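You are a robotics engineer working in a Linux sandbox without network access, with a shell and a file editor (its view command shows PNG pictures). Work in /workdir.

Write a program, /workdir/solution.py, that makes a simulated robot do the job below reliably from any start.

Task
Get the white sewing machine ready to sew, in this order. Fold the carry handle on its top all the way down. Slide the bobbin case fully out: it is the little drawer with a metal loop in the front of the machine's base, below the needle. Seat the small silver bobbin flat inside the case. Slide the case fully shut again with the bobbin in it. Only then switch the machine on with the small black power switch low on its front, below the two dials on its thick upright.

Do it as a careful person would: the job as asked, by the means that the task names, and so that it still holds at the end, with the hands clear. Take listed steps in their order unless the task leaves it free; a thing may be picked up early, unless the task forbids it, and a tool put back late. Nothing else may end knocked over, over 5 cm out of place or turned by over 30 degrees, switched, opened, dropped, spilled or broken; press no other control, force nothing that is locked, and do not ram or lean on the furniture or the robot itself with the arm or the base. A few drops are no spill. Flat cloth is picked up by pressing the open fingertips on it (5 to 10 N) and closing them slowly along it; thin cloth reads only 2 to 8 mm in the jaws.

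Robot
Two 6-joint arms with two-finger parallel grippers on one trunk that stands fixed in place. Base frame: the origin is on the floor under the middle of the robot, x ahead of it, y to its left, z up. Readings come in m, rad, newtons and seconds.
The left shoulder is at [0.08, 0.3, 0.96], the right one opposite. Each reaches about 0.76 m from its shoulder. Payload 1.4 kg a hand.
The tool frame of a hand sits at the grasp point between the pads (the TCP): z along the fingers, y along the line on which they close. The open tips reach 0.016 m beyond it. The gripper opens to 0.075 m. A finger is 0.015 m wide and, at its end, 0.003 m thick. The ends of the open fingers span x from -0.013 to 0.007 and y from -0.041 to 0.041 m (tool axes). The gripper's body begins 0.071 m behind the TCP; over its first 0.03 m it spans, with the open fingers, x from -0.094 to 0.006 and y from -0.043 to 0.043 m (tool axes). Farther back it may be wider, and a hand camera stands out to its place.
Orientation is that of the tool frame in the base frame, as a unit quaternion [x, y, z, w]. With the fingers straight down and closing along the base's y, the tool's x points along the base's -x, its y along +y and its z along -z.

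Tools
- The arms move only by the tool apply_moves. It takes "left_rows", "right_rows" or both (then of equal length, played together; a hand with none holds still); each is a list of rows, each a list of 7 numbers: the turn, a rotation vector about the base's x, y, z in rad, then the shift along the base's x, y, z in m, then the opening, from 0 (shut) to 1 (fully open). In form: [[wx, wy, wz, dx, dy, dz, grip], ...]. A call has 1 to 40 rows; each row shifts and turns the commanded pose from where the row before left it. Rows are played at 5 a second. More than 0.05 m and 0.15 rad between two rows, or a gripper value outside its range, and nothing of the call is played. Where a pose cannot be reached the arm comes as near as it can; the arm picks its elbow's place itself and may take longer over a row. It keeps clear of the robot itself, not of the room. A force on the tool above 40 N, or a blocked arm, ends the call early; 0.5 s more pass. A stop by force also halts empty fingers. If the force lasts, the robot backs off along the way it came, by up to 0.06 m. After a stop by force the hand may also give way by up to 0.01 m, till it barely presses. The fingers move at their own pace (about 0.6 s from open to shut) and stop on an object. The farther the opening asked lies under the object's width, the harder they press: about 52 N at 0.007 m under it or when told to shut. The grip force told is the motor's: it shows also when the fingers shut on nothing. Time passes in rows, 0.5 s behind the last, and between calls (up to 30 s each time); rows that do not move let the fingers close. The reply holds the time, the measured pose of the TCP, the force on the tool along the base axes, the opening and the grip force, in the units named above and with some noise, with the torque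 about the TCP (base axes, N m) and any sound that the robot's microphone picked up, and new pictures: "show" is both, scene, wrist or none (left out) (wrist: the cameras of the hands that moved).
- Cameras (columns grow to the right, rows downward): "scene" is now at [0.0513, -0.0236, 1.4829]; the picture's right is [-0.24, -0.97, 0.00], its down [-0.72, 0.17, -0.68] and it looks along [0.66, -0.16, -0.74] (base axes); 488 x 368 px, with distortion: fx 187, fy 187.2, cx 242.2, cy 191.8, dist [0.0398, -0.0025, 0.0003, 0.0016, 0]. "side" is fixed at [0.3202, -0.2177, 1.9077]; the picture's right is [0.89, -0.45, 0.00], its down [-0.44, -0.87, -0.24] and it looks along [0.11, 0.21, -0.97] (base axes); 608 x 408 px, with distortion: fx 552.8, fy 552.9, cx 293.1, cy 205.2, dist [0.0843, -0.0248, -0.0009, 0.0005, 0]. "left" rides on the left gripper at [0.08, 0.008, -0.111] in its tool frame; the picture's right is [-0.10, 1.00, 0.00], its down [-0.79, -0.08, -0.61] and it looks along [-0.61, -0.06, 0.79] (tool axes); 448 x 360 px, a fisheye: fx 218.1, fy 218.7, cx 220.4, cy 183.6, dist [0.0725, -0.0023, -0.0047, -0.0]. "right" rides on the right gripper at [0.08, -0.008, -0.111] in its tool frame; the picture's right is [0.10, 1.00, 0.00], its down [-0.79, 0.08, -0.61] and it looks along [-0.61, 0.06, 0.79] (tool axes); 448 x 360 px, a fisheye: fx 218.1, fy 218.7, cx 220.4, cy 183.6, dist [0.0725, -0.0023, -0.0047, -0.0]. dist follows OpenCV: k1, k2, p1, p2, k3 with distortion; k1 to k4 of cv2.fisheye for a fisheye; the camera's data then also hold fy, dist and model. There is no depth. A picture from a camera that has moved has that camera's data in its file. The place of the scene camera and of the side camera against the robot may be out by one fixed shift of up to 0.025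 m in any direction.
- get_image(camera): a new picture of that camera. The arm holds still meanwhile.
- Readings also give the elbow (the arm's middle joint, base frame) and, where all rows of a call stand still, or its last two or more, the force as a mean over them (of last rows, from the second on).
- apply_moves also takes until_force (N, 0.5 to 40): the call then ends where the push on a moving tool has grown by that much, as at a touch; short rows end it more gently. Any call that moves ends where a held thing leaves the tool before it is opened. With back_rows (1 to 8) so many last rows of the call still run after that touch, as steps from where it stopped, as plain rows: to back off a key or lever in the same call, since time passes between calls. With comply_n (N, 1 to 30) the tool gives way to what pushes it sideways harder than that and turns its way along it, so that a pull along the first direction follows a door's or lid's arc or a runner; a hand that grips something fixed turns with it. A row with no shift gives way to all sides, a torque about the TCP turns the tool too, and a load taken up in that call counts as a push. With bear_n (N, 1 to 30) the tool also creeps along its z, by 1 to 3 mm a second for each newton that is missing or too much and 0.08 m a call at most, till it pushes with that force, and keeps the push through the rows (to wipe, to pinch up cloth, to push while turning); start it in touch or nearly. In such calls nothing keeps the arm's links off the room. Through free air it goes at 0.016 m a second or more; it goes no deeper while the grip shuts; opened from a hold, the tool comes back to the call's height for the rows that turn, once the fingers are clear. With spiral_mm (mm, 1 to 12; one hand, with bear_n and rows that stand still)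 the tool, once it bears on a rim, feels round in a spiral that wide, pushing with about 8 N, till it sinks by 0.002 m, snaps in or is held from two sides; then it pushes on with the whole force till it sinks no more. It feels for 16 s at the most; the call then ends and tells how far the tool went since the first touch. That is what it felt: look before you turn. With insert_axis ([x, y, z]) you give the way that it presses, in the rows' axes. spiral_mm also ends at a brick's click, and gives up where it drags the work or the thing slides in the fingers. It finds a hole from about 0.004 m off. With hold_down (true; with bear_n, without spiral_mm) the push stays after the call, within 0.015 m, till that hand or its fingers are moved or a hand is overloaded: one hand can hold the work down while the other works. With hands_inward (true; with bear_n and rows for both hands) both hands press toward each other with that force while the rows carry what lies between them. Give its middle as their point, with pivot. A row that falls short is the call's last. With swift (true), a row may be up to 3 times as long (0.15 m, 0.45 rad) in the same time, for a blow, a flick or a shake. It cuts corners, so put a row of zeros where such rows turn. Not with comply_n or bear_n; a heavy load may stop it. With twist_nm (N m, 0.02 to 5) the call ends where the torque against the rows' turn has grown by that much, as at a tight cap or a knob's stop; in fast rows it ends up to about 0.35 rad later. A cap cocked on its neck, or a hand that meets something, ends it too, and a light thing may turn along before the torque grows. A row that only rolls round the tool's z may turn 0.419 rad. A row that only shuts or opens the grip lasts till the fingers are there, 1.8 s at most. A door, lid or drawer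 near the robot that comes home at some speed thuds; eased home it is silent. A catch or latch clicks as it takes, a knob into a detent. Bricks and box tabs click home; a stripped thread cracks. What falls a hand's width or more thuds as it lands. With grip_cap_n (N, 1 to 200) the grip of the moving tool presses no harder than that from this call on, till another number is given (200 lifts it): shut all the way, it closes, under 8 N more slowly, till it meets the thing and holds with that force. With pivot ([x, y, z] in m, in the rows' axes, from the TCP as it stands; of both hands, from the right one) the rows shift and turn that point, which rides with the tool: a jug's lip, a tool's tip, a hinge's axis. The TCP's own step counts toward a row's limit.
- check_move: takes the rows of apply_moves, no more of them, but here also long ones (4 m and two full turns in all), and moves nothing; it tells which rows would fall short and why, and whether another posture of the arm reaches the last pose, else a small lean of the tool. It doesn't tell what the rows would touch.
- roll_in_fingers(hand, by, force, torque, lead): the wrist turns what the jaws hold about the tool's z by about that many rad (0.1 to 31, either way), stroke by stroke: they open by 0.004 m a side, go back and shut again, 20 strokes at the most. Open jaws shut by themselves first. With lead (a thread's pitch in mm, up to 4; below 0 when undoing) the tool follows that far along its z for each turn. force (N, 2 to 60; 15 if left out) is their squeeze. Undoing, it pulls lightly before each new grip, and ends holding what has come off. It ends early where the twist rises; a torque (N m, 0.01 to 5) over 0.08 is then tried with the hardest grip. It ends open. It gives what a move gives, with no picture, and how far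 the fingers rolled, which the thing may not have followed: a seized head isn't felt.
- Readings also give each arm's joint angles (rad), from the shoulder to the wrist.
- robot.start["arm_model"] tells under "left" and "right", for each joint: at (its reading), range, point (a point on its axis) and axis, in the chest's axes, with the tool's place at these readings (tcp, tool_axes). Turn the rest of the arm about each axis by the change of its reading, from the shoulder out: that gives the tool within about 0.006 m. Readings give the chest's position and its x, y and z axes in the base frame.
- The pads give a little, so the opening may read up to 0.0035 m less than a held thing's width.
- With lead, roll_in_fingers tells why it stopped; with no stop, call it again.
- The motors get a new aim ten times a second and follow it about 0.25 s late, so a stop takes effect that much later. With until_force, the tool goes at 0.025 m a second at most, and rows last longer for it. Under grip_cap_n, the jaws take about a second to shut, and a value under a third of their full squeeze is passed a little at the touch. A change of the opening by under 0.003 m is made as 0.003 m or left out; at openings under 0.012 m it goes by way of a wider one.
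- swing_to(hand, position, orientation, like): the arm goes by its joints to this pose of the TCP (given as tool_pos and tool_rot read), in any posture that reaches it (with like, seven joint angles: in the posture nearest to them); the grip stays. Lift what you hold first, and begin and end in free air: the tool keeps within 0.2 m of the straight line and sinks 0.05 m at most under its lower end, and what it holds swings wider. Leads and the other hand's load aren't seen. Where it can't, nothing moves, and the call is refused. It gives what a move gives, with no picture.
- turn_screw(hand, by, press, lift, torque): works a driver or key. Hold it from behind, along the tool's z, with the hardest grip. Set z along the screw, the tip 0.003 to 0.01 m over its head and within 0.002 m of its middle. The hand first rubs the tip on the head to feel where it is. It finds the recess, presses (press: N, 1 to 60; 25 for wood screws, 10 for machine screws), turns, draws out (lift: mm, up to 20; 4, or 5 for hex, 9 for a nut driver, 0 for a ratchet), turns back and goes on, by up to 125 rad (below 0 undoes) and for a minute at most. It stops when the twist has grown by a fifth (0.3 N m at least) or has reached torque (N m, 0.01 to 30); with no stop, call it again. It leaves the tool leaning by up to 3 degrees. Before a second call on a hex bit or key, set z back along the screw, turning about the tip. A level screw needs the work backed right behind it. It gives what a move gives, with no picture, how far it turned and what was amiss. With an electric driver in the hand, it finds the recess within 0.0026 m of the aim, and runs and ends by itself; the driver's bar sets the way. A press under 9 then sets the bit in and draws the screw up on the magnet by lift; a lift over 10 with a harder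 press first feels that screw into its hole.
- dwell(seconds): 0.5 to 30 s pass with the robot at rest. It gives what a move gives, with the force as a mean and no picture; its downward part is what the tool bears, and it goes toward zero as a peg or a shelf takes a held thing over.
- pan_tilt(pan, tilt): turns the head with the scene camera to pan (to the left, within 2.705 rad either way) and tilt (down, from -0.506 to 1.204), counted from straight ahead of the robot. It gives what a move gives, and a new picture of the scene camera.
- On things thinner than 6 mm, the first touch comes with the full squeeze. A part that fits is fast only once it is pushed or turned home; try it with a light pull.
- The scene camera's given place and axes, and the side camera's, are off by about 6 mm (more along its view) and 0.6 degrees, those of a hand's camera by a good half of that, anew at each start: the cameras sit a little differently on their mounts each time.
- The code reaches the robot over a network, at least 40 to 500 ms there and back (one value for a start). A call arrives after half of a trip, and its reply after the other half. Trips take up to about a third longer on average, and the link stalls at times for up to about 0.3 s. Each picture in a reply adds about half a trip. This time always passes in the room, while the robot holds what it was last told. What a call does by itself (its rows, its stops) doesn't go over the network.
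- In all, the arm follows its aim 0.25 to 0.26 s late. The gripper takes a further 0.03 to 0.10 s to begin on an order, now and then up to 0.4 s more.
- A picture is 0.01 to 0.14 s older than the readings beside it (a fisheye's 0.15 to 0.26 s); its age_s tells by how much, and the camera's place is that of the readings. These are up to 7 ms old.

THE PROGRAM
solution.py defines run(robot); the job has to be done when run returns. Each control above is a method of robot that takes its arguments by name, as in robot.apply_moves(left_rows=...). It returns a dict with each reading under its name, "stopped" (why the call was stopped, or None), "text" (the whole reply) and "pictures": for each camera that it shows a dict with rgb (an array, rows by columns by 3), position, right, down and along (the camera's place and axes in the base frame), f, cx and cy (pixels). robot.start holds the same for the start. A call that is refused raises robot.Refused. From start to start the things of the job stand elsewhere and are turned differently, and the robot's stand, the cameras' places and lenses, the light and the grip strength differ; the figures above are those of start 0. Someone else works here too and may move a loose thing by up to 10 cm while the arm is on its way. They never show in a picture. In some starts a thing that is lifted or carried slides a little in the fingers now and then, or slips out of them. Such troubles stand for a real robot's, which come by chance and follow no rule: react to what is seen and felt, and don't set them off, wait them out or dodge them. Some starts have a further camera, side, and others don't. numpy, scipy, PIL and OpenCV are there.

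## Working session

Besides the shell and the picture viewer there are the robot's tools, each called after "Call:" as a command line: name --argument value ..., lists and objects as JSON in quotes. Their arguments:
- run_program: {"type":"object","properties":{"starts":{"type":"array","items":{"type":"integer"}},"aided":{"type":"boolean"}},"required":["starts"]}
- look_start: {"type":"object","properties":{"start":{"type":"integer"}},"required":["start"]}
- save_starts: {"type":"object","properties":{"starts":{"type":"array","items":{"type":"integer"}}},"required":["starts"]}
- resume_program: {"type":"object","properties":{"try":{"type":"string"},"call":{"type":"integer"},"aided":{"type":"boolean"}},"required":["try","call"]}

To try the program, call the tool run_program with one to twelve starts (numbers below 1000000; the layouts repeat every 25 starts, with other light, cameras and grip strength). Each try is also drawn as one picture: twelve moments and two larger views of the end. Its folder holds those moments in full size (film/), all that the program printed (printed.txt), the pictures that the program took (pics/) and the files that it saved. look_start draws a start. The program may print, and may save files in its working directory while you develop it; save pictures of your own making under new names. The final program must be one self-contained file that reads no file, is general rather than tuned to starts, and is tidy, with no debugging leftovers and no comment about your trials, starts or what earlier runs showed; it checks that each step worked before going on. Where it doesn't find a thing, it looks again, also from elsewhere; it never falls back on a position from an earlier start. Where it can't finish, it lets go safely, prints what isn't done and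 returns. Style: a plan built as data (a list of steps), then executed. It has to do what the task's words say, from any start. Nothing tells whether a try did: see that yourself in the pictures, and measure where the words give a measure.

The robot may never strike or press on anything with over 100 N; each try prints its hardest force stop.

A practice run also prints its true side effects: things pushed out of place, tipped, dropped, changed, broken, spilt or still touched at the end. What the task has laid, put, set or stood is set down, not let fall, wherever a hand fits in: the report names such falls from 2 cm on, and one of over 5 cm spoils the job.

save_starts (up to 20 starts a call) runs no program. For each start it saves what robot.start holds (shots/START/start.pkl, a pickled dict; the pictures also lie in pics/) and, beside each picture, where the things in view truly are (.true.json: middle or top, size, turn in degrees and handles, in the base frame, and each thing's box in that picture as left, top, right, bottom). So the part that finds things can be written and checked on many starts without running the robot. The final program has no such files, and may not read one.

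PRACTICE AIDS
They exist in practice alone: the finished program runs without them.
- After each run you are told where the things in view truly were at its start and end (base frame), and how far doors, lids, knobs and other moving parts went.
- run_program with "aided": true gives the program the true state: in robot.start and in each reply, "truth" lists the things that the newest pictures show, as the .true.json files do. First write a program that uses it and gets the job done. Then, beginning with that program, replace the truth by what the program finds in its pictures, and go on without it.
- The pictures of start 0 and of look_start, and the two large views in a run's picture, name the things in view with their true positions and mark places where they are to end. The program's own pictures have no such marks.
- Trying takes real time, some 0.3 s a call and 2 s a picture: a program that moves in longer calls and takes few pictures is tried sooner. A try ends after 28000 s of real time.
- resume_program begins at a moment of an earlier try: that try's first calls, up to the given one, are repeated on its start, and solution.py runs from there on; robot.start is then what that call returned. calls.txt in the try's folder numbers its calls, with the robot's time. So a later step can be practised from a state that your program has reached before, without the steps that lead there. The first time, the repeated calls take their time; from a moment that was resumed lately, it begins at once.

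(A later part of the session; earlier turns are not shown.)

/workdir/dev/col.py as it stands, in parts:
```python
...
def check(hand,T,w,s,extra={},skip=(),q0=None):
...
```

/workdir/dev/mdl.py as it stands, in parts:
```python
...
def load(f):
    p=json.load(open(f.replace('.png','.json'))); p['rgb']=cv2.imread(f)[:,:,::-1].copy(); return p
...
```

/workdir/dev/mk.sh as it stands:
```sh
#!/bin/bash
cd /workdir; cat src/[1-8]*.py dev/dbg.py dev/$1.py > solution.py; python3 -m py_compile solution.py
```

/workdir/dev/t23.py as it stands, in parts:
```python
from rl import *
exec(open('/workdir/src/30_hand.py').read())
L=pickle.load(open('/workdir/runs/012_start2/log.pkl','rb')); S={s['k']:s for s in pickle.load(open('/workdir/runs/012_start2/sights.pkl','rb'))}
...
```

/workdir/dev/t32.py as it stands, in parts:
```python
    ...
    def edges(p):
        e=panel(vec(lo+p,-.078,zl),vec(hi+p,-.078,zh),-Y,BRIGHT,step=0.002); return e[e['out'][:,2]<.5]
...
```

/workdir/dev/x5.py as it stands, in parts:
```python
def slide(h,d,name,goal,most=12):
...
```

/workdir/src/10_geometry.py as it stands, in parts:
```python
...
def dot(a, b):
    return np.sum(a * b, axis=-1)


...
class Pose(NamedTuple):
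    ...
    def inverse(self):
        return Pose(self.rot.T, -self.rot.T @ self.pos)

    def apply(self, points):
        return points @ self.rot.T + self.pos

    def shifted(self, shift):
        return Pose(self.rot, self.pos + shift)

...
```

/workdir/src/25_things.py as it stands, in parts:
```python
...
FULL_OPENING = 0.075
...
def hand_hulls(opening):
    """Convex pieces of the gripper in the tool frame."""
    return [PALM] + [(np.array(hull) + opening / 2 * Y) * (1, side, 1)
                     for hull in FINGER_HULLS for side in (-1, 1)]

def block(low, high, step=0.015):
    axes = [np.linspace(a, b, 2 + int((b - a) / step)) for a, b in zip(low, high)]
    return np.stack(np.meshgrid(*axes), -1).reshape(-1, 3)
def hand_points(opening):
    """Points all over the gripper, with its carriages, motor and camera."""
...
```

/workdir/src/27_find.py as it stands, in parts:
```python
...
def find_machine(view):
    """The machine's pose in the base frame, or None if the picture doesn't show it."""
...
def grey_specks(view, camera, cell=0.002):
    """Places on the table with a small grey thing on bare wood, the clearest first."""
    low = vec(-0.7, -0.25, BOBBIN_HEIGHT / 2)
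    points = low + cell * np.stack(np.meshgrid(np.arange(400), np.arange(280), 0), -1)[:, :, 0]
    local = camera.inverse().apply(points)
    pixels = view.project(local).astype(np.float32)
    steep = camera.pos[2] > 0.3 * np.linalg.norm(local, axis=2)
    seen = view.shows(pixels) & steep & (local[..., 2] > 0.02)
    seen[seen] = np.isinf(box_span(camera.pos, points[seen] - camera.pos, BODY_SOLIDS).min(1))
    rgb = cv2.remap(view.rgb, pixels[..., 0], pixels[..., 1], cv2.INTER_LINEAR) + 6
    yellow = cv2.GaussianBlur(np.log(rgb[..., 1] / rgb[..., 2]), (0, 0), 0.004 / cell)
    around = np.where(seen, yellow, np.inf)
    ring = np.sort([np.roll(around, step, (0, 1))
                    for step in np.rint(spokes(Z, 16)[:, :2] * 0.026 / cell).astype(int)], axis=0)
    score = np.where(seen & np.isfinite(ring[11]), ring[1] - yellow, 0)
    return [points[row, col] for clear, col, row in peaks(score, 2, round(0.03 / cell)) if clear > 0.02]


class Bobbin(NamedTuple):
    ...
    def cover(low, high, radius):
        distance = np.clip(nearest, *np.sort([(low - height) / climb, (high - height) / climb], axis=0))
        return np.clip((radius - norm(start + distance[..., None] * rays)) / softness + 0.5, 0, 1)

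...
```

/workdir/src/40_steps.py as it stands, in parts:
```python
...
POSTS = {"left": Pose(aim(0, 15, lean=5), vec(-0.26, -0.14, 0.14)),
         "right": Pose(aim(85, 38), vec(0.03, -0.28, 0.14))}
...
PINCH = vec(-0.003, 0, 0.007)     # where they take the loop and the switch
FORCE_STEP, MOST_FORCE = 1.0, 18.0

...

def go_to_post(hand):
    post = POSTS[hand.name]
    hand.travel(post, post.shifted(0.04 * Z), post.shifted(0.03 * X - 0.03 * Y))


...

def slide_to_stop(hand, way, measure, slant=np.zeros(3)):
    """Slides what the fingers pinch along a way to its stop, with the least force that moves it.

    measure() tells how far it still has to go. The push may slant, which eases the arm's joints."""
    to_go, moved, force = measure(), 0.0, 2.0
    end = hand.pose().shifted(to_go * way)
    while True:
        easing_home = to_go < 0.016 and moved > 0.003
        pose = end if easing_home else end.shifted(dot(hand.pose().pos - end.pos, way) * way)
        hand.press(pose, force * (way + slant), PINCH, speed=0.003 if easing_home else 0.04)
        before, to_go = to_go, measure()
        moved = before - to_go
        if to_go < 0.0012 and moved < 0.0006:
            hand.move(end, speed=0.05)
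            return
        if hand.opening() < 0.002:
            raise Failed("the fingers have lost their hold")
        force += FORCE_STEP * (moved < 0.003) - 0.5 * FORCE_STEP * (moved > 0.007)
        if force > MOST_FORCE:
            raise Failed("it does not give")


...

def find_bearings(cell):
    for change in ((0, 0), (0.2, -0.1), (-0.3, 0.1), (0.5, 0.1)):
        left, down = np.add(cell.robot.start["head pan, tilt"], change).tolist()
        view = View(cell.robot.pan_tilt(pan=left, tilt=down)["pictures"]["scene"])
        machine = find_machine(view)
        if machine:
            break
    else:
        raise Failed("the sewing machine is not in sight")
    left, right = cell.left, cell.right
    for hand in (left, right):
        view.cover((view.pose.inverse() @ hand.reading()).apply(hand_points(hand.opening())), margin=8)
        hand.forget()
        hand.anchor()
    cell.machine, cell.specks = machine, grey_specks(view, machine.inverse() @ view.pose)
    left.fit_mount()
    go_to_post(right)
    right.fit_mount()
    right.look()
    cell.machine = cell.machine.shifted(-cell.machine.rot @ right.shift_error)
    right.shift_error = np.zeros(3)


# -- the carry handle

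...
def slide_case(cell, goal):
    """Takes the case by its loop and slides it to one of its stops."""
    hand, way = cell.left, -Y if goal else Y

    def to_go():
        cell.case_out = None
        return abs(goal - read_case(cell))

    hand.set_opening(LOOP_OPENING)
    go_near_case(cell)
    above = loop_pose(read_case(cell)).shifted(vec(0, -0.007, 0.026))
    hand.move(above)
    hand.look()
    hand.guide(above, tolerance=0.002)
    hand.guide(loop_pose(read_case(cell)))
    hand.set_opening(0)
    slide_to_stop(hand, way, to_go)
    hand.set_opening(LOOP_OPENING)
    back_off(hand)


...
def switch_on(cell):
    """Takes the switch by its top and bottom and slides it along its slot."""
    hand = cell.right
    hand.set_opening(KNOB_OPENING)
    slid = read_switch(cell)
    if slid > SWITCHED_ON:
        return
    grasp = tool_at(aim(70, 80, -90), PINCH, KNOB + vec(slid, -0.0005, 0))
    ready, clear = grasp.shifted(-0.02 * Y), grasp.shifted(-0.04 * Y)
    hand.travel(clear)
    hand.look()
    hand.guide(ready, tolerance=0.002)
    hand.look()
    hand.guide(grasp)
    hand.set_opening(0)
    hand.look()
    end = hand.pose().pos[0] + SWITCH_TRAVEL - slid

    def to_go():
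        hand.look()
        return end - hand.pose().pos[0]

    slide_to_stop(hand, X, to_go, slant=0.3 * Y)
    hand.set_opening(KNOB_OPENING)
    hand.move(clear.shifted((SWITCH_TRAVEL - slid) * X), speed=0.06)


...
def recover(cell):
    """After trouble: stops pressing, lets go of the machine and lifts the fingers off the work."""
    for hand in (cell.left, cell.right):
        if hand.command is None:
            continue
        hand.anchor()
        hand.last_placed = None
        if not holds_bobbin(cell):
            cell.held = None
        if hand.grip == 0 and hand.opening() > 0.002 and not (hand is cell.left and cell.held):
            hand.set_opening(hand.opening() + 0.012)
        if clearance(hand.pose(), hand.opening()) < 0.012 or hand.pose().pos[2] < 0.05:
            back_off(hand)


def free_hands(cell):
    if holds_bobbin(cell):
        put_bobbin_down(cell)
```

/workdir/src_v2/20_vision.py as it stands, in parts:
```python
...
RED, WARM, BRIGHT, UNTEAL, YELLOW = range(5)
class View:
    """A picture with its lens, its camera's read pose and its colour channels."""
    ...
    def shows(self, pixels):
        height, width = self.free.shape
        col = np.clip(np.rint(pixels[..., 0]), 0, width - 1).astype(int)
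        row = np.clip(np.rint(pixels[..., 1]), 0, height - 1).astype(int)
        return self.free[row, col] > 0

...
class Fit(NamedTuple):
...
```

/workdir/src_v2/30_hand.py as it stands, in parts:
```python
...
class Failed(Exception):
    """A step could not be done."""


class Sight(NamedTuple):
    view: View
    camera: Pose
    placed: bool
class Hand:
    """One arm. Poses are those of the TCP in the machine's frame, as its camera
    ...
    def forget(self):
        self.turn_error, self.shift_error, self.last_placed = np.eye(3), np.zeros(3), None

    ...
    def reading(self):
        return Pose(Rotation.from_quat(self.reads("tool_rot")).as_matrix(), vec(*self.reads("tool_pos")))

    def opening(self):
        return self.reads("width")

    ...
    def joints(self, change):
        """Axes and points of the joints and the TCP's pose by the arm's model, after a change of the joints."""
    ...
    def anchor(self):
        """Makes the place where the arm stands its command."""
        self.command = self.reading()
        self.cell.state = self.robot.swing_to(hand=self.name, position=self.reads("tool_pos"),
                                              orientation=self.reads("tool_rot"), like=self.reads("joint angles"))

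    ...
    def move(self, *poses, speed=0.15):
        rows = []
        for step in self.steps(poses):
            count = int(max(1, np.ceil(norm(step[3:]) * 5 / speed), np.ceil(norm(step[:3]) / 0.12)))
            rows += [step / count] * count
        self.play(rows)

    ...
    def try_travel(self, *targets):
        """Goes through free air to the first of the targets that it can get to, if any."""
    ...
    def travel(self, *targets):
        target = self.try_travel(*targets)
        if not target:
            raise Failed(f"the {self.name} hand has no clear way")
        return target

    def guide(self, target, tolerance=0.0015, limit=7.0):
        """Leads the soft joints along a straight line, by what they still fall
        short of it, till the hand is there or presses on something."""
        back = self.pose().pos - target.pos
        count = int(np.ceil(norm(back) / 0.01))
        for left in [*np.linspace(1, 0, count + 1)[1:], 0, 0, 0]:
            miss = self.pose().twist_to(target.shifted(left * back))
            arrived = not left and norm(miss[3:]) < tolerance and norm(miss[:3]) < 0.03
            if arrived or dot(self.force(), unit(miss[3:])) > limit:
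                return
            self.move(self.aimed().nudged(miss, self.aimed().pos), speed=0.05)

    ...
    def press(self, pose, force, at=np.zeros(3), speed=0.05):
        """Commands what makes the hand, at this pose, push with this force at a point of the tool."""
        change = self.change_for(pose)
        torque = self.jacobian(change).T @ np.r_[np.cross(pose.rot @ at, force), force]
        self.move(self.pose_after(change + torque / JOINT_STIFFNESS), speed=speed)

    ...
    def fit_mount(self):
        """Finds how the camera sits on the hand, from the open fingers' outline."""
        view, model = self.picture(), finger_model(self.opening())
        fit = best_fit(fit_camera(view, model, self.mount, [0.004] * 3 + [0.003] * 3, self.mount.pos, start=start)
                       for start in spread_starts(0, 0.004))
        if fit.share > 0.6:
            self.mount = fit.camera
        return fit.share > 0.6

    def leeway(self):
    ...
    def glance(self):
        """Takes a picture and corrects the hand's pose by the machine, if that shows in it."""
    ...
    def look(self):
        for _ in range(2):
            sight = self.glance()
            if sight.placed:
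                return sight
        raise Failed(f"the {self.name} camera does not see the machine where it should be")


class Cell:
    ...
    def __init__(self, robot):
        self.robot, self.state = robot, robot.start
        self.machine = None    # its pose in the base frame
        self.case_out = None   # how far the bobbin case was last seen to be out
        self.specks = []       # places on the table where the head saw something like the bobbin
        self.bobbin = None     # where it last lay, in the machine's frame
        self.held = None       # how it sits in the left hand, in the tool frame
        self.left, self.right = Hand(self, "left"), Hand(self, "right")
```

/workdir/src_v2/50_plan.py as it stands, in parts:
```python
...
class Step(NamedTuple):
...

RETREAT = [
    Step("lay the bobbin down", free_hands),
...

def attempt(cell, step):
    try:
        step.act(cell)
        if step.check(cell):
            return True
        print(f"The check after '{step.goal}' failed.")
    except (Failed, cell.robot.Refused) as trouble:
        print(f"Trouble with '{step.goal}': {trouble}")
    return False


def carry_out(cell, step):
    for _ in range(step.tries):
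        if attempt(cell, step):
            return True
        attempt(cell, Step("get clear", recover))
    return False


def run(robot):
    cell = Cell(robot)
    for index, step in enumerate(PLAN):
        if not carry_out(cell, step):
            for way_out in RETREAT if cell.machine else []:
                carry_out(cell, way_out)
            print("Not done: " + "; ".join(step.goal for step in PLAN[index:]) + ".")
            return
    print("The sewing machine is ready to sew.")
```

```bash
cd /workdir && cat src/20_vision.py
```

```text
# ---------------------------------------------------------------- pictures

RED, WARM, BRIGHT, UNTEAL, YELLOW = range(5)


class View:
    """A picture with its lens, its camera's read pose and its colour channels."""

    def __init__(self, picture):
        axes = np.array([picture["right"], picture["down"], picture["along"]]).T
        self.pose = Pose(Rotation.from_matrix(axes).as_matrix(), vec(*picture["position"]))
        self.focal = vec(picture["f"], picture.get("fy", picture["f"]))
        self.centre = vec(picture["cx"], picture["cy"])
        self.dist = vec(*picture.get("dist", np.zeros(5)))
        self.fisheye = picture.get("model") == "fisheye"
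        self.rgb = cv2.GaussianBlur(np.asarray(picture["rgb"], np.float32), (0, 0), 0.7)
        red, green, blue = np.moveaxis(self.rgb, 2, 0)
        grey = self.rgb.mean(2)
        light = cv2.GaussianBlur(grey, (0, 0), 10) + 12
        self.channels = np.stack([red, 0.6 * red - blue, grey, 2 * (red - green), green - 0.8 * blue]) / light
        # redness beyond that of wood, yellowness and lightness, all but free of shadow and glare
        self.shades = np.log(self.rgb + 10) @ np.array([[1, -1.5, 0.5], [0, 1, -1], [0, 1, 0]]).T
        self.shades[..., 0] = np.maximum(self.shades[..., 0], -0.08)
        self.free = np.zeros(red.shape, np.uint8)
        self.free[4:-4, 4:-4] = 1
        if self.fisheye:
            rows, cols = np.indices(red.shape)
            self.free[np.hypot(cols - self.centre[0], rows - self.centre[1]) > 1.1 * self.focal[0]] = 0

    def project(self, points):
        """Pixels of points given in the camera's frame."""
        x, y, z = np.moveaxis(points, -1, 0)
        k = self.dist
        if self.fisheye:
            r = np.hypot(x, y) + 1e-12
            angle = np.minimum(np.arctan2(r, z), 1.6)
            scale = angle * np.polyval([k[3], k[2], k[1], k[0], 1], angle ** 2) / r
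            flat = np.stack([x * scale, y * scale], -1)
        else:
            a, b = np.clip([x / np.maximum(z, 1e-3), y / np.maximum(z, 1e-3)], -2, 2)
            r2 = a * a + b * b
            scale = np.polyval([k[4], k[1], k[0], 1], r2)
            flat = np.stack([a * scale + 2 * k[2] * a * b + k[3] * (r2 + 2 * a * a),
                             b * scale + 2 * k[3] * a * b + k[2] * (r2 + 2 * b * b)], -1)
        return flat * self.focal + self.centre

    def rays(self, pixels):
        """Unit directions of pixels in the camera's frame."""
        flat = ((np.asarray(pixels, float) - self.centre) / self.focal).reshape(-1, 1, 2)
        undistort = cv2.fisheye.undistortPoints if self.fisheye else cv2.undistortPoints
        flat = undistort(flat, np.eye(3), self.dist).reshape(-1, 2)
        return unit(np.c_[flat, np.ones(len(flat))])

    def sample(self, channel, pixels):
        """Bilinear samples; channel broadcasts against the pixels."""
        _, height, width = self.channels.shape
        x = np.clip(pixels[..., 0], 0, width - 1.001)
        y = np.clip(pixels[..., 1], 0, height - 1.001)
        col, row = x.astype(int), y.astype(int)
        x, y = x - col, y - row
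        flat, at = self.channels.ravel(), (channel * height + row) * width + col
        return ((flat[at] * (1 - x) + flat[at + 1] * x) * (1 - y)
                + (flat[at + width] * (1 - x) + flat[at + width + 1] * x) * y)

    def shows(self, pixels):
        height, width = self.free.shape
        col = np.clip(np.rint(pixels[..., 0]), 0, width - 1).astype(int)
        row = np.clip(np.rint(pixels[..., 1]), 0, height - 1).astype(int)
        return self.free[row, col] > 0

    def hull(self, points):
        return cv2.convexHull(np.rint(self.project(points)).astype(np.int32))

    def cover(self, points, margin=2):
        """Leave the hull of these camera-frame points out of all fits."""
        hull = self.hull(points)
        cv2.fillConvexPoly(self.free, hull, 0)
        cv2.polylines(self.free, [hull], True, 0, 2 * margin + 1)


# ---------------------------------------------------------------- edge models
# A model is a table of edge samples. Across each, one colour channel rises
# toward "out". A mark lies on a surface with the normal "face"; a contour
# (face zero) is a rounded corner that shows only where it bounds the solid.

EDGE = np.dtype([("at", float, 3), ("along", float, 3), ("out", float, 3), ("face", float, 3),
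                 ("round", float), ("length", float), ("channel", int), ("weight", float)])


def edge(at, along, out, channel, face=0.0, rounding=0.0, weight=1.0):
    table = np.zeros(len(at), EDGE)
    table["at"], table["along"], table["out"], table["face"] = at, unit(along), unit(out), face
    table["length"] = np.linalg.norm(along, axis=-1)
    table["round"], table["channel"], table["weight"] = rounding, channel, weight
    return table


def line(start, end, out, channel, step=0.008, **options):
    count = max(2, round(np.linalg.norm(end - start) / step))
    share = (np.arange(count)[:, None] + 0.5) / count
    return edge(start + share * (end - start), (end - start) / count, out, channel, **options)


def panel(low, high, face, channel, **options):
    """Outline of a dark rectangle that lies on a surface."""
    parts = []
    for along, across in itertools.permutations(np.eye(3)[face == 0]):
        length, width = dot(high - low, along) * along, dot(high - low, across) * across
        parts += [line(start, start + length, out, channel, face=face, **options)
                  for start, out in ((low, -across), (low + width, across))]
    return np.concatenate(parts)


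def spokes(axis, count):
    first = unit(np.cross(axis, X if abs(axis[0]) < 0.9 else Y))
    angles = np.linspace(0, 2 * np.pi, count, endpoint=False)[:, None]
    return np.cos(angles) * first + np.sin(angles) * np.cross(axis, first)


def disc(centre, axis, radius, thickness, channel, count=16):
    """Contour of a short cylinder whose face lies at centre."""
    out = spokes(axis, count)
    along = np.cross(axis, out) * 2 * np.pi * radius / count
    return np.concatenate([edge(centre - depth * axis + radius * out, along, out + side * axis, channel)
                           for depth, side in ((0, 1), (thickness, -1))])


def box(low, high, rounding, channel, **options):
    """Contour of a box with rounded edges."""
    bounds = np.array([low + rounding, high - rounding])
    parts = []
    for axis, first, second in itertools.product(range(3), (0, 1), (0, 1)):
        across = [(axis + 1) % 3, (axis + 2) % 3]
        ends, out = bounds.copy(), np.zeros(3)
        ends[:, across] = bounds[(first, second), across]
        out[across] = 2 * first - 1, 2 * second - 1
        parts.append(line(*ends, out, channel, rounding=rounding, **options))
    return np.concatenate(parts)


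def box_span(origin, directions, solids):
    """Where each ray enters each of the solids; inf where it misses."""
    slope = 1 / np.where(np.abs(directions) < 1e-9, 1e-9, directions)
    cuts = (solids[None] - origin) * slope[:, None, None]
    enter, leave = cuts.min(2).max(2), cuts.max(2).min(2)
    return np.where((enter < leave) & (leave > 0), enter, np.inf)


class Model(NamedTuple):
    edges: np.ndarray
    solids: np.ndarray = np.zeros((0, 2, 3))


class Fit(NamedTuple):
    camera: Pose
    support: float
    share: float
    spread: np.ndarray


def visible_edges(view, model, camera):
    """The samples that show from this camera pose: table, points, pixels, normals."""
    edges = model.edges
    sight = unit(edges["at"] - camera.pos)
    side = unit(np.cross(edges["along"], sight))
    side *= np.sign(dot(side, edges["out"]))[:, None]
    is_mark = edges["face"].any(1)
    keep = np.where(is_mark, dot(edges["face"], sight) < -0.12, dot(side, edges["out"]) > 0.705)
    edges, side, is_mark = edges[keep], side[keep], is_mark[keep]
    points = edges["at"] + edges["round"][:, None] * side
    to_camera = camera.inverse()
    pixels = view.project(to_camera.apply(points))
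    keep = view.shows(pixels)
    if len(model.solids):
        way = points + 0.001 * side - camera.pos
        entry = box_span(camera.pos, way, model.solids).min(1)
        keep &= np.where(is_mark | (edges["channel"] != WARM), entry > 0.995, np.isinf(entry))
    edges, points, pixels, side = edges[keep], points[keep], pixels[keep], side[keep]
    tangent = (view.project(to_camera.apply(points + 1e-4 * edges["along"])) - pixels) / 1e-4
    edges["weight"] *= np.minimum(np.linalg.norm(tangent, axis=1) * edges["length"] / 4, 1.5)
    normal = unit(tangent)[:, ::-1] * (1, -1)
    outward = view.project(to_camera.apply(points + 1e-4 * side)) - pixels
    return edges, points, pixels, normal * np.sign(dot(normal, outward))[:, None]


def match_edges(view, edges, pixels, normal, reach):
    """Offset along each normal to the nearby edge, and how clear that edge is."""
    step = 0.5 if reach < 5 else 1.0
    half = round(1 / step)
    offsets = np.arange(-reach - 1, reach + 1 + step / 2, step)
    across = pixels[:, None] + offsets[:, None] * normal[:, None]
    tangent = (normal[:, ::-1] * (1, -1))[:, None]
    channel = edges["channel"][:, None]
    profile = sum(view.sample(channel, across + s * tangent) for s in (-1.0, 1.0)) / 2
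    rise = profile[:, 2 * half:] - profile[:, :-2 * half]
    free = view.shows(across)
    before, here, after = rise[:, :-2], rise[:, 1:-1], rise[:, 2:]
    offsets = offsets[half + 1:-half - 1]
    peak = (here >= before) & (here > after) & (free[:, 2 * half:] & free[:, :-2 * half])[:, 1:-1]
    clear = np.clip((here - 0.03) / 0.12, 0, 1) * peak
    best = np.argmax(clear * (1 + here) * np.exp(-(offsets / reach) ** 2), 1)
    pick = np.arange(len(edges)), best
    bend = np.minimum(before[pick] - 2 * here[pick] + after[pick], -1e-6)
    fraction = np.clip((before[pick] - after[pick]) / (2 * bend), -0.5, 0.5)
    return offsets[best] + step * fraction, clear[pick]


def agreement(view, model, camera):
    """How much of the model lies on edges of the picture: support and share."""
    edges, _, pixels, normal = visible_edges(view, model, camera)
    if not len(edges):
        return 0.0, 0.0
    offset, clear = match_edges(view, edges, pixels, normal, 3)
    support = np.sum(edges["weight"] * clear * np.exp(-(offset / 1.5) ** 2))
    return support, support / edges["weight"].sum()


def fit_camera(view, model, guess, leeway, about, reaches=(12, 8, 6, 4, 3, 3, 2.5), start=None):
    """The camera pose in the model's frame that lays the model on the picture.

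    leeway holds how far the guess may be off: turns about the point `about`
    (rad) and shifts (m), along the model's axes."""
    leeway = np.asarray(leeway, float)
    twist = np.zeros(6) if start is None else np.array(start, float)
    for reach in reaches:
        camera = guess.nudged(twist, about)
        edges, points, pixels, normal = visible_edges(view, model, camera)
        if len(edges) < 6:
            return Fit(guess, 0.0, 0.0, np.diag(leeway ** 2))
        offset, clear = match_edges(view, edges, pixels, normal, reach)
        slopes = np.stack([
            dot(view.project(guess.nudged(twist + d, about).inverse().apply(points)) - pixels, normal)
            for d in 1e-5 * np.eye(6)], 1) / 1e-5
        change = np.zeros(6)
        for scale in (0.6 * reach, 0.35 * reach, 0.25 * reach):
            miss = offset - slopes @ change
            weight = edges["weight"] * clear / (1 + (miss / scale) ** 2) / max(scale, 1) ** 2
            normal_matrix = slopes.T @ (weight[:, None] * slopes) + np.diag(leeway ** -2)
            change = np.linalg.solve(normal_matrix, slopes.T @ (weight * offset) - twist / leeway ** 2)
        twist += change
    agree = edges["weight"] * clear * np.exp(-(miss / 1.2) ** 2)
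    return Fit(guess.nudged(twist, about), agree.sum(), agree.sum() / edges["weight"].sum(),
               np.linalg.inv(normal_matrix))


def spread_starts(turns, shifts):
    """Twists from which to start a fit: none, and both ways along each axis."""
    steps = np.diag([turns] * 3 + [shifts] * 3)
    steps = steps[steps.any(1)]
    return np.concatenate([np.zeros((1, 6)), steps, -steps])


def best_fit(fits):
    return max(fits, key=lambda fit: fit.support)


def peaks(score, count, radius):
    """The highest places of a map, no two within the radius: (score, column, row)."""
    score, found = np.array(score, np.float32), []
    for _ in range(count):
        _, best, _, place = cv2.minMaxLoc(score)
        found.append((best, *place))
        cv2.circle(score, place, radius, -1e9, -1)
    return found
```

```bash
cd /workdir/dev && cat > t34.py <<'EOF'
from rl import *
L=pickle.load(open('/workdir/runs/015_start74/log.pkl','rb'))
v=View(L[1][1]['pictures']['scene']); M=find_machine(v); print(M.pos)
print([ (p*1000).round() for p in grey_specks(v,M.inverse()@v.pose)])
for i in (84,85,101,118,135,152,169,186,203,220,237,253,254):
    (n,k),r=L[i-1]
    if n=='check_move':
        rows=np.array(k['left_rows']); print(i,rows[:,3:6].sum(0),[ (a,b[:200]) for a,b in r.items() if 'short' in a])
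print(L[80][1].get('left_tool_pos'),L[80][1].get('left_joint angles'))
EOF
python3 t34.py
```

```text
[ 0.6417 -0.0965  0.7906]
[array([-554.,  250.,    6.]), array([-410.,  190.,    6.])]
84 [-0.3606  0.4164  0.0273] [('left hand would fall short', "row 2, 3 (row 2: the arm would meet the robot's body; short by 0.018 m and 0.052 rad; no clear posture reaches the last pose from here)")]
85 [-0.3606  0.4164  0.0273] [('left hand would fall short', "row 2, 3 (row 2: the arm would meet the robot's body; short by 0.043 m and 0.122 rad; no clear posture reaches the last pose from here)")]
101 [-0.3606  0.4164  0.0273] [('left hand would fall short', "row 2, 3 (row 2: the arm would meet the robot's body; short by 0.021 m and 0.07 rad; no clear posture reaches the last pose from here)")]
118 [-0.3606  0.4164  0.0273] [('left hand would fall short', "row 2, 3 (row 2: the arm would meet the robot's body; short by 0.025 m and 0.105 rad; no clear posture reaches the last pose from here)")]
135 [-0.3606  0.4164  0.0273] [('left hand would fall short', "row 2, 3 (row 2: the arm would meet the robot's body; short by 0.019 m and 0.035 rad; no clear posture reaches the last pose from here)")]
152 [-0.3606  0.4164  0.0273] [('left hand would fall short', "row 2, 3 (row 2: the arm would meet the robot's body; short by 0.022 m and 0.07 rad; no clear posture reaches the last pose from here)")]
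169 [-0.3606  0.4164  0.0773] [('left hand would fall short', "row 3 (row 3: the arm would meet the robot's body; short by 0.112 m and 0.332 rad; no clear posture reaches the last pose from here)")]
186 [-0.3606  0.4164  0.0773] [('left hand would fall short', "row 3 (row 3: the arm would meet the robot's body; short by 0.109 m and 0.332 rad; no clear posture reaches the last pose from here)")]
203 [-0.3606  0.4164  0.0773] [('left hand would fall short', "row 3 (row 3: the arm would meet the robot's body; short by 0.104 m and 0.454 rad; no clear posture reaches the last pose from here)")]
220 [-0.3606  0.4164  0.0773] [('left hand would fall short', "row 3 (row 3: the arm would meet the robot's body; short by 0.102 m and 0.175 rad; no clear posture reaches the last pose from here)")]
237 [-0.3606  0.4164  0.0773] [('left hand would fall short', "row 3 (row 3: the arm would meet the robot's body; short by 0.102 m and 0.332 rad; no clear posture reaches the last pose from here)")]
253 [-0.3606  0.4164  0.0773] [('left hand would fall short', "row 2, 3 (row 2: the arm would meet the robot's body; short by 0.277 m and 0.925 rad; no clear posture reaches the last pose from here)")]
254 [-0.0982  0.2835  0.0273] []
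[0.4311, -0.1099, 0.8492] [0.913, 0.899, 0.0, 1.108, 0.62, 1.829, -0.016]
```

```bash
cd /workdir && cp -r src src_v3 && python3 - <<'EOF'
import re
def sub(f,a,b,n=1):
    s=open(f).read(); assert s.count(a)>=1,(f,a); assert n==0 or s.count(a)==n,(f,a,s.count(a)); open(f,'w').write(s.replace(a,b))
S='src/40_steps.py'; H='src/30_hand.py'; V='src/20_vision.py'; F='src/27_find.py'; T='src/25_things.py'; P='src/50_plan.py'
s=open(S).read()
a=s.index('def slide_to_stop'); b=s.index('# -- the carry handle')
s=s[:a]+'''def slide_to_stop(hand, way, measure, most_force, slant=np.zeros(3)):
    """Slides what the fingers pinch along a way to its stop, with little more than the force that moves it.

    measure() tells how far it still has to go. The push may slant, which eases the arm's joints."""
    to_go, moved, force, stalls = measure(), 0.0, 2.0, 0
    end = hand.pose().shifted(to_go * way)
    while stalls < 2 and force <= most_force:
        easing_home = to_go < 0.016 and moved > 0.003
        pose = end if easing_home else end.shifted(dot(hand.pose().pos - end.pos, way) * way)
        hand.press(pose, force * (way + slant), PINCH, speed=0.003 if easing_home else 0.04)
        if hand.opening() < 0.002:
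            raise Failed("the fingers have lost their hold")
        before, to_go = to_go, measure()
        moved = before - to_go
        stalls = stalls + 1 if to_go < 0.0008 and moved < 0.0004 else 0
        force += FORCE_STEP * (moved < 0.003) - 0.5 * FORCE_STEP * (moved > 0.007)
    hand.move(hand.pose(), speed=0.05)


# -- taking bearings

def survey(cell):
    """Turns the head till it sees the machine; notes its pose and what may be the bobbin."""
    for change in ((0, 0), (0.2, -0.1), (-0.3, 0.1), (0.5, 0.1)):
        pan, down = np.add(cell.robot.start["head pan, tilt"], change).tolist()
        view = View(cell.robot.pan_tilt(pan=pan, tilt=down)["pictures"]["scene"])
        machine = find_machine(view)
        if machine:
            for hand in cell.hands:
                view.cover((view.pose.inverse() @ hand.reading()).apply(hand_points(hand.opening())), margin=8)
                hand.forget()
            cell.machine, cell.specks = machine, grey_specks(view, machine.inverse() @ view.pose)
            return
    raise Failed("the sewing machine is not in sight")


def take_bearings(cell):
    """Finds the machine roughly with the head, then closely with the right hand."""
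    survey(cell)
    for hand in cell.hands:
        hand.anchor()
    go_to_post(cell.right)
    for hand in cell.hands:
        if hand.opening() > 0.9 * FULL_OPENING:
            hand.fit_mount()
    look_from_post(cell.right)
    cell.machine = cell.machine.shifted(-cell.machine.rot @ cell.right.shift_error)
    cell.right.shift_error = np.zeros(3)


'''+s[b:]
open(S,'w').write(s)
sub(S,'''def go_to_post(hand):
    post = POSTS[hand.name]
    hand.travel(post, post.shifted(0.04 * Z), post.shifted(0.03 * X - 0.03 * Y))
''','''def posts(hand):
    """Poses well clear of the machine from which the hand's camera sees it."""
    return [POSTS[hand.name].shifted(shift) for shift in (0.0, 0.04 * Z, 0.03 * X - 0.03 * Y)]


def go_to_post(hand):
    hand.travel(*posts(hand))


def look_from_post(hand):
    if not any(hand.try_travel(post) and hand.glance().placed for post in posts(hand)):
        raise Lost(f"the {hand.name} camera does not see the machine")
''')
sub(S,'''        go_to_post(hand)
        hand.look()
''','''        look_from_post(hand)
''')
sub(S,'FORCE_STEP, MOST_FORCE = 1.0, 18.0','FORCE_STEP = 1.0')
sub(S,'slide_to_stop(hand, way, to_go)','slide_to_stop(hand, way, to_go, most_force=16)')
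sub(S,'slide_to_stop(hand, X, to_go, slant=0.3 * Y)','slide_to_stop(hand, X, to_go, most_force=26, slant=0.7 * Y)')
sub(S,'for hand in (cell.left, cell.right):','for hand in cell.hands:')
sub(S,'''def free_hands(cell):''','''def find_machine_again(cell):
    for hand in cell.hands:
        hand.try_travel(*posts(hand))
    take_bearings(cell)


def free_hands(cell):''')
sub(H,'''    """A step could not be done."""
''','''    """A step could not be done."""


class Lost(Failed):
    """The machine is not where it was thought to be."""
''')
sub(H,'''raise Failed(f"the {self.name} camera does not see the machine where it should be")''','''raise Lost(f"the {self.name} camera does not see the machine")''')
sub(H,'limit=7.0','limit=12.0')
sub(H,'''            self.mount = fit.camera
        return fit.share > 0.6
''','''            self.mount = fit.camera
''')
sub(H,'''        self.left, self.right = Hand(self, "left"), Hand(self, "right")''','''        self.left, self.right = self.hands = Hand(self, "left"), Hand(self, "right")''')
sub(V,'RED, WARM, BRIGHT, UNTEAL, YELLOW = range(5)','RED, WARM, BRIGHT, UNTEAL = range(4)')
sub(V,', 2 * (red - green), green - 0.8 * blue])',', 2 * (red - green)])')
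sub(V,'''    share: float
    spread: np.ndarray
''','''    share: float
''')
sub(V,'Fit(guess, 0.0, 0.0, np.diag(leeway ** 2))','Fit(guess, 0.0, 0.0)')
sub(V,'''agree.sum() / edges["weight"].sum(),
               np.linalg.inv(normal_matrix))''','''agree.sum() / edges["weight"].sum())''')
sub(T,'''for side in (-1, 1)]

def block''','''for side in (-1, 1)]


def block''')
sub(F,'''    seen = view.shows(pixels) & steep & (local[..., 2] > 0.02)
''','''    before_robot = view.pose.apply(local)[..., 0] > 0.15
    seen = view.shows(pixels) & steep & before_robot & (local[..., 2] > 0.02)
''')
sub(P,'find_bearings','take_bearings')
s=open(P).read()
a=s.index('def attempt'); b=s.index('def run(')
s=s[:a]+'''def attempt(cell, step):
    """Does a step once and checks it; gives what went wrong, if anything."""
    try:
        step.act(cell)
        if not step.check(cell):
            raise Failed("it is not as it should be afterwards")
    except (Failed, cell.robot.Refused) as trouble:
        print(f"Trouble with '{step.goal}': {trouble}.")
        return trouble
    return None


def carry_out(cell, step):
    for _ in range(step.tries):
        trouble = attempt(cell, step)
        if trouble is None:
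            return True
        attempt(cell, GET_CLEAR)
        if isinstance(trouble, Lost):
            attempt(cell, FIND_AGAIN)
    return False


'''+s[b:]
s=s.replace('''RETREAT = [''','''GET_CLEAR = Step("get clear", recover)
FIND_AGAIN = Step("find the sewing machine again", find_machine_again)

RETREAT = [''')
open(P,'w').write(s)
EOF
grep -n "YELLOW\|spread\b" src/*.py; cat src/50_plan.py | sed -n 18,70p
```

```text
    Step("slide the bobbin case shut", shut_case, case_is_shut),
    Step("take the left hand off the case", withdraw_left),
    Step("switch the machine on", switch_on, switch_is_on),
    Step("take the right hand off the switch", withdraw_right),
]

GET_CLEAR = Step("get clear", recover)
FIND_AGAIN = Step("find the sewing machine again", find_machine_again)

RETREAT = [
    Step("lay the bobbin down", free_hands),
    Step("take the left hand away", withdraw_left, tries=1),
    Step("take the right hand away", withdraw_right, tries=1),
]


def attempt(cell, step):
    """Does a step once and checks it; gives what went wrong, if anything."""
    try:
        step.act(cell)
        if not step.check(cell):
            raise Failed("it is not as it should be afterwards")
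    except (Failed, cell.robot.Refused) as trouble:
        print(f"Trouble with '{step.goal}': {trouble}.")
        return trouble
    return None


def carry_out(cell, step):
    for _ in range(step.tries):
        trouble = attempt(cell, step)
        if trouble is None:
            return True
        attempt(cell, GET_CLEAR)
        if isinstance(trouble, Lost):
            attempt(cell, FIND_AGAIN)
    return False


def run(robot):
    cell = Cell(robot)
    for index, step in enumerate(PLAN):
        if not carry_out(cell, step):
            for way_out in RETREAT if cell.machine else []:
                carry_out(cell, way_out)
            print("Not done: " + "; ".join(step.goal for step in PLAN[index:]) + ".")
            return
    print("The sewing machine is ready to sew.")
```

```bash
cd /workdir && dev/mk.sh x8 && cat dev/sm.py
```

```text
import sys,glob,re
for run in sys.argv[1:]:
  for d in sorted(glob.glob(f'/workdir/runs/{run}*')):
    L=open(d+'/printed.txt').read().split('\n'); step=''; F={}; ev=[]; T={}
    for l in L:
        if l.startswith('=='):
            step=l.split()[1]+(' '+l.split()[-2] if 'slide' in l else ''); T[step]=T.get(step) or l.split()[-1]
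        m=re.search(r'press([\d.]+)',l)
        if m: F[step]=max(F.get(step,0),float(m.group(1)))
        if re.search('HEARD|STOPPED|Trouble|The check|Not done|Traceback|Error|out of reach',l): ev.append(step+': '+l.strip()[:110])
    un=sum('UNPLACED' in l for l in L); last=[l for l in L if l.startswith('real')]
    print(d.split('/')[-1],{k:v for k,v in F.items()},'unpl',un,re.sub(r'\s+',' ',last[0]) if last else '')
    for e in ev[:14]: print('     ',e)
```

Call:
run_program --starts '[114,1149,2012,3020,45008,60017,700005,800010]' --aided true

```text
start 114: the program ran to its end; ended at 273 s after 253 calls; force stops 0; side effects: none; picture: runs/017_start114/film.png
truly, at the start (base frame, m): sewing machine carry handle middle [0.654, -0.089, 1.095], turned to 0.0 degrees (shut 0.0, open 85.0); bobbin case middle [0.507, -0.052, 0.806], slid to 0.0 (shut 0.0, open 0.052); bobbin middle [0.33, 0.107, 0.776], turned 170.0 degrees; sewing machine bobbin case top [0.516, -0.042, 0.803], turned -45.0 degrees; sewing machine power middle [0.71, -0.259, 0.865], slid to 0.0 (shut 0.0, open 0.01); sewing machine reverse key middle [0.532, -0.054, 0.955], slid to -0.0 (shut 0.0, open 0.003); sewing machine tension dial middle [0.564, -0.101, 1.02], turned to 50.0 degrees (shut 0.0, open 100.0); sewing machine length dial middle [0.691, -0.249, 0.92], turned to 100.0 degrees (shut 0.0, open 150.0); sewing machine start key middle [0.508, -0.03, 0.955], slid to -0.0 (shut 0.0, open 0.003); sewing machine stitch dial middle [0.691, -0.249, 0.995], turned to 0.0 degrees (shut 0.0, open 110.0); sewing machine middle [0.651, -0.099, 0.916], turned -45.0 degrees; presser foot lever middle [0.575, -0.017, 0.898], slid to 0.0 (shut 0.0, open 0.012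); sewing machine plug middle [0.82, -0.367, 0.88], turned -135.0 degrees; sewing machine handwheel middle [0.804, -0.252, 0.995], turned to 0.0 degrees (shut 0.0, open 360.0); thread spool middle [0.753, -0.152, 1.09], turned 135.0 degrees; sewing machine cord middle [0.831, -0.303, 0.789]
truly, at the end (base frame, m): sewing machine carry handle middle [0.632, -0.11, 1.067], turned to 85.0 degrees (shut 0.0, open 85.0); bobbin case middle [0.507, -0.052, 0.806], slid to 0.0 (shut 0.0, open 0.052); bobbin middle [0.516, -0.042, 0.809], turned 161.0 degrees; sewing machine bobbin case top [0.516, -0.043, 0.803], turned -45.0 degrees; sewing machine power middle [0.717, -0.266, 0.865], slid to 0.0099 (shut 0.0, open 0.01); sewing machine start key middle [0.508, -0.03, 0.955], slid to -0.0 (shut 0.0, open 0.003); sewing machine reverse key middle [0.533, -0.055, 0.955], slid to -0.0 (shut 0.0, open 0.003); presser foot lever middle [0.575, -0.017, 0.897], slid to 0.0009 (shut 0.0, open 0.012); sewing machine length dial middle [0.691, -0.249, 0.92], turned to 100.0 degrees (shut 0.0, open 150.0); sewing machine stitch dial middle [0.691, -0.249, 0.995], turned to 0.0 degrees (shut 0.0, open 110.0); sewing machine tension dial middle [0.564, -0.101, 1.02], turned to 50.0 degrees (shut 0.0, open 100.0); sewing machine middle [0.651, -0.099, 0.916], turned -45.0 degrees; sewing machine plug middle [0.82, -0.367, 0.88], turned -135.0 degrees; sewing machine handwheel middle [0.804, -0.252, 0.995], turned to -0.0 degrees (shut 0.0, open 360.0); thread spool middle [0.753, -0.152, 1.09], turned 135.0 degrees; sewing machine cord middle [0.831, -0.303, 0.789]
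truly, parts that move: sewing machine carry handle turns from 0 (shut) to 85 (open) degrees: 0 at the start, 0 to 85 on the way, 85 at the end; bobbin case slides from 0 (shut) to 52 (open) mm: 0 at the start, 0 to 52 on the way, 0 at the end; sewing machine power slides from 0 (shut) to 10 (open) mm: 0 at the start, 0 to 10 on the way, 9.9 at the end; sewing machine reverse key slides from 0 (shut) to 3 (open) mm: -0 at the start, -0 to -0 on the way, -0 at the end; sewing machine tension dial turns from 0 (shut) to 100 (open) degrees: 50 at the start, 50 to 50 on the way, 50 at the end; sewing machine length dial turns from 0 (shut) to 150 (open) degrees: 100 at the start, 100 to 100 on the way, 100 at the end; sewing machine start key slides from 0 (shut) to 3 (open) mm: -0 at the start, -0 to -0 on the way, -0 at the end; sewing machine stitch dial turns from 0 (shut) to 110 (open) degrees: 0 at the start, 0 to 0 on the way, 0 at the end
...................................................................................................................................................................................................................................................................................................................................................................................................................................................................................................................................................................................................................................................................................................................................................................................................................................................................................................................................................................................................................................................................................................................................................................................................................................................................................................................................................................................................................................................................................................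................................................................................................................................................................................................................................................................................................................................................................................................................................................................................................................................................................................................................................................................................................................................................................................................................................................................................................................................................................................................................................................................................................

start 1149: the program ran to its end; ended at 299 s after 234 calls; force stops 0; side effects: none; picture: runs/017_start1149/film.png
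truly, at the start (base frame, m): sewing machine carry handle middle [0.654, -0.089, 1.095], turned to 0.0 degrees (shut 0.0, open 85.0); bobbin case middle [0.507, -0.052, 0.806], slid to 0.0 (shut 0.0, open 0.052); bobbin middle [0.362, 0.086, 0.776], turned 83.0 degrees; sewing machine bobbin case top [0.516, -0.042, 0.803], turned -45.0 degrees; sewing machine power middle [0.71, -0.259, 0.865], slid to 0.0 (shut 0.0, open 0.01); sewing machine reverse key middle [0.532, -0.054, 0.955], slid to -0.0 (shut 0.0, open 0.003); sewing machine tension dial middle [0.564, -0.101, 1.02], turned to 50.0 degrees (shut 0.0, open 100.0); sewing machine start key middle [0.508, -0.03, 0.955], slid to -0.0 (shut 0.0, open 0.003); sewing machine length dial middle [0.691, -0.249, 0.92], turned to 100.0 degrees (shut 0.0, open 150.0); sewing machine stitch dial middle [0.691, -0.249, 0.995], turned to 0.0 degrees (shut 0.0, open 110.0); sewing machine middle [0.651, -0.099, 0.916], turned -45.0 degrees; presser foot lever middle [0.575, -0.017, 0.898], slid to 0.0 (shut 0.0, open 0.012); sewing machine plug middle [0.82, -0.367, 0.88], turned -135.0 degrees; sewing machine handwheel middle [0.804, -0.252, 0.995], turned to 0.0 degrees (shut 0.0, open 360.0); thread spool middle [0.753, -0.152, 1.09], turned 135.0 degrees; sewing machine cord middle [0.831, -0.303, 0.789]
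truly, at the end (base frame, m): sewing machine carry handle middle [0.632, -0.11, 1.067], turned to 85.0 degrees (shut 0.0, open 85.0); bobbin case middle [0.507, -0.052, 0.806], slid to 0.0 (shut 0.0, open 0.052); bobbin middle [0.514, -0.045, 0.809], turned 72.0 degrees; sewing machine bobbin case top [0.516, -0.042, 0.803], turned -45.0 degrees; sewing machine power middle [0.717, -0.266, 0.865], slid to 0.0099 (shut 0.0, open 0.01); sewing machine start key middle [0.508, -0.03, 0.955], slid to -0.0 (shut 0.0, open 0.003); sewing machine reverse key middle [0.533, -0.054, 0.955], slid to -0.0 (shut 0.0, open 0.003); presser foot lever middle [0.575, -0.017, 0.897], slid to 0.001 (shut 0.0, open 0.012); sewing machine length dial middle [0.691, -0.249, 0.92], turned to 100.0 degrees (shut 0.0, open 150.0); sewing machine tension dial middle [0.564, -0.101, 1.02], turned to 50.0 degrees (shut 0.0, open 100.0); sewing machine stitch dial middle [0.691, -0.249, 0.995], turned to 0.0 degrees (shut 0.0, open 110.0); sewing machine middle [0.651, -0.099, 0.916], turned -45.0 degrees; sewing machine handwheel middle [0.804, -0.252, 0.995], turned to -0.0 degrees (shut 0.0, open 360.0); sewing machine plug middle [0.82, -0.367, 0.88], turned -135.0 degrees; thread spool middle [0.753, -0.152, 1.09], turned 135.0 degrees; sewing machine cord middle [0.831, -0.303, 0.789]
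truly, parts that move: sewing machine carry handle turns from 0 (shut) to 85 (open) degrees: 0 at the start, 0 to 85 on the way, 85 at the end; bobbin case slides from 0 (shut) to 52 (open) mm: 0 at the start, 0 to 52 on the way, 0 at the end; sewing machine power slides from 0 (shut) to 10 (open) mm: 0 at the start, 0 to 10 on the way, 9.9 at the end; sewing machine reverse key slides from 0 (shut) to 3 (open) mm: -0 at the start, -0 to -0 on the way, -0 at the end; sewing machine tension dial turns from 0 (shut) to 100 (open) degrees: 50 at the start, 50 to 50 on the way, 50 at the end; sewing machine start key slides from 0 (shut) to 3 (open) mm: -0 at the start, -0 to -0 on the way, -0 at the end; sewing machine length dial turns from 0 (shut) to 150 (open) degrees: 100 at the start, 100 to 100 on the way, 100 at the end; sewing machine stitch dial turns from 0 (shut) to 110 (open) degrees: 0 at the start, 0 to 0 on the way, 0 at the end
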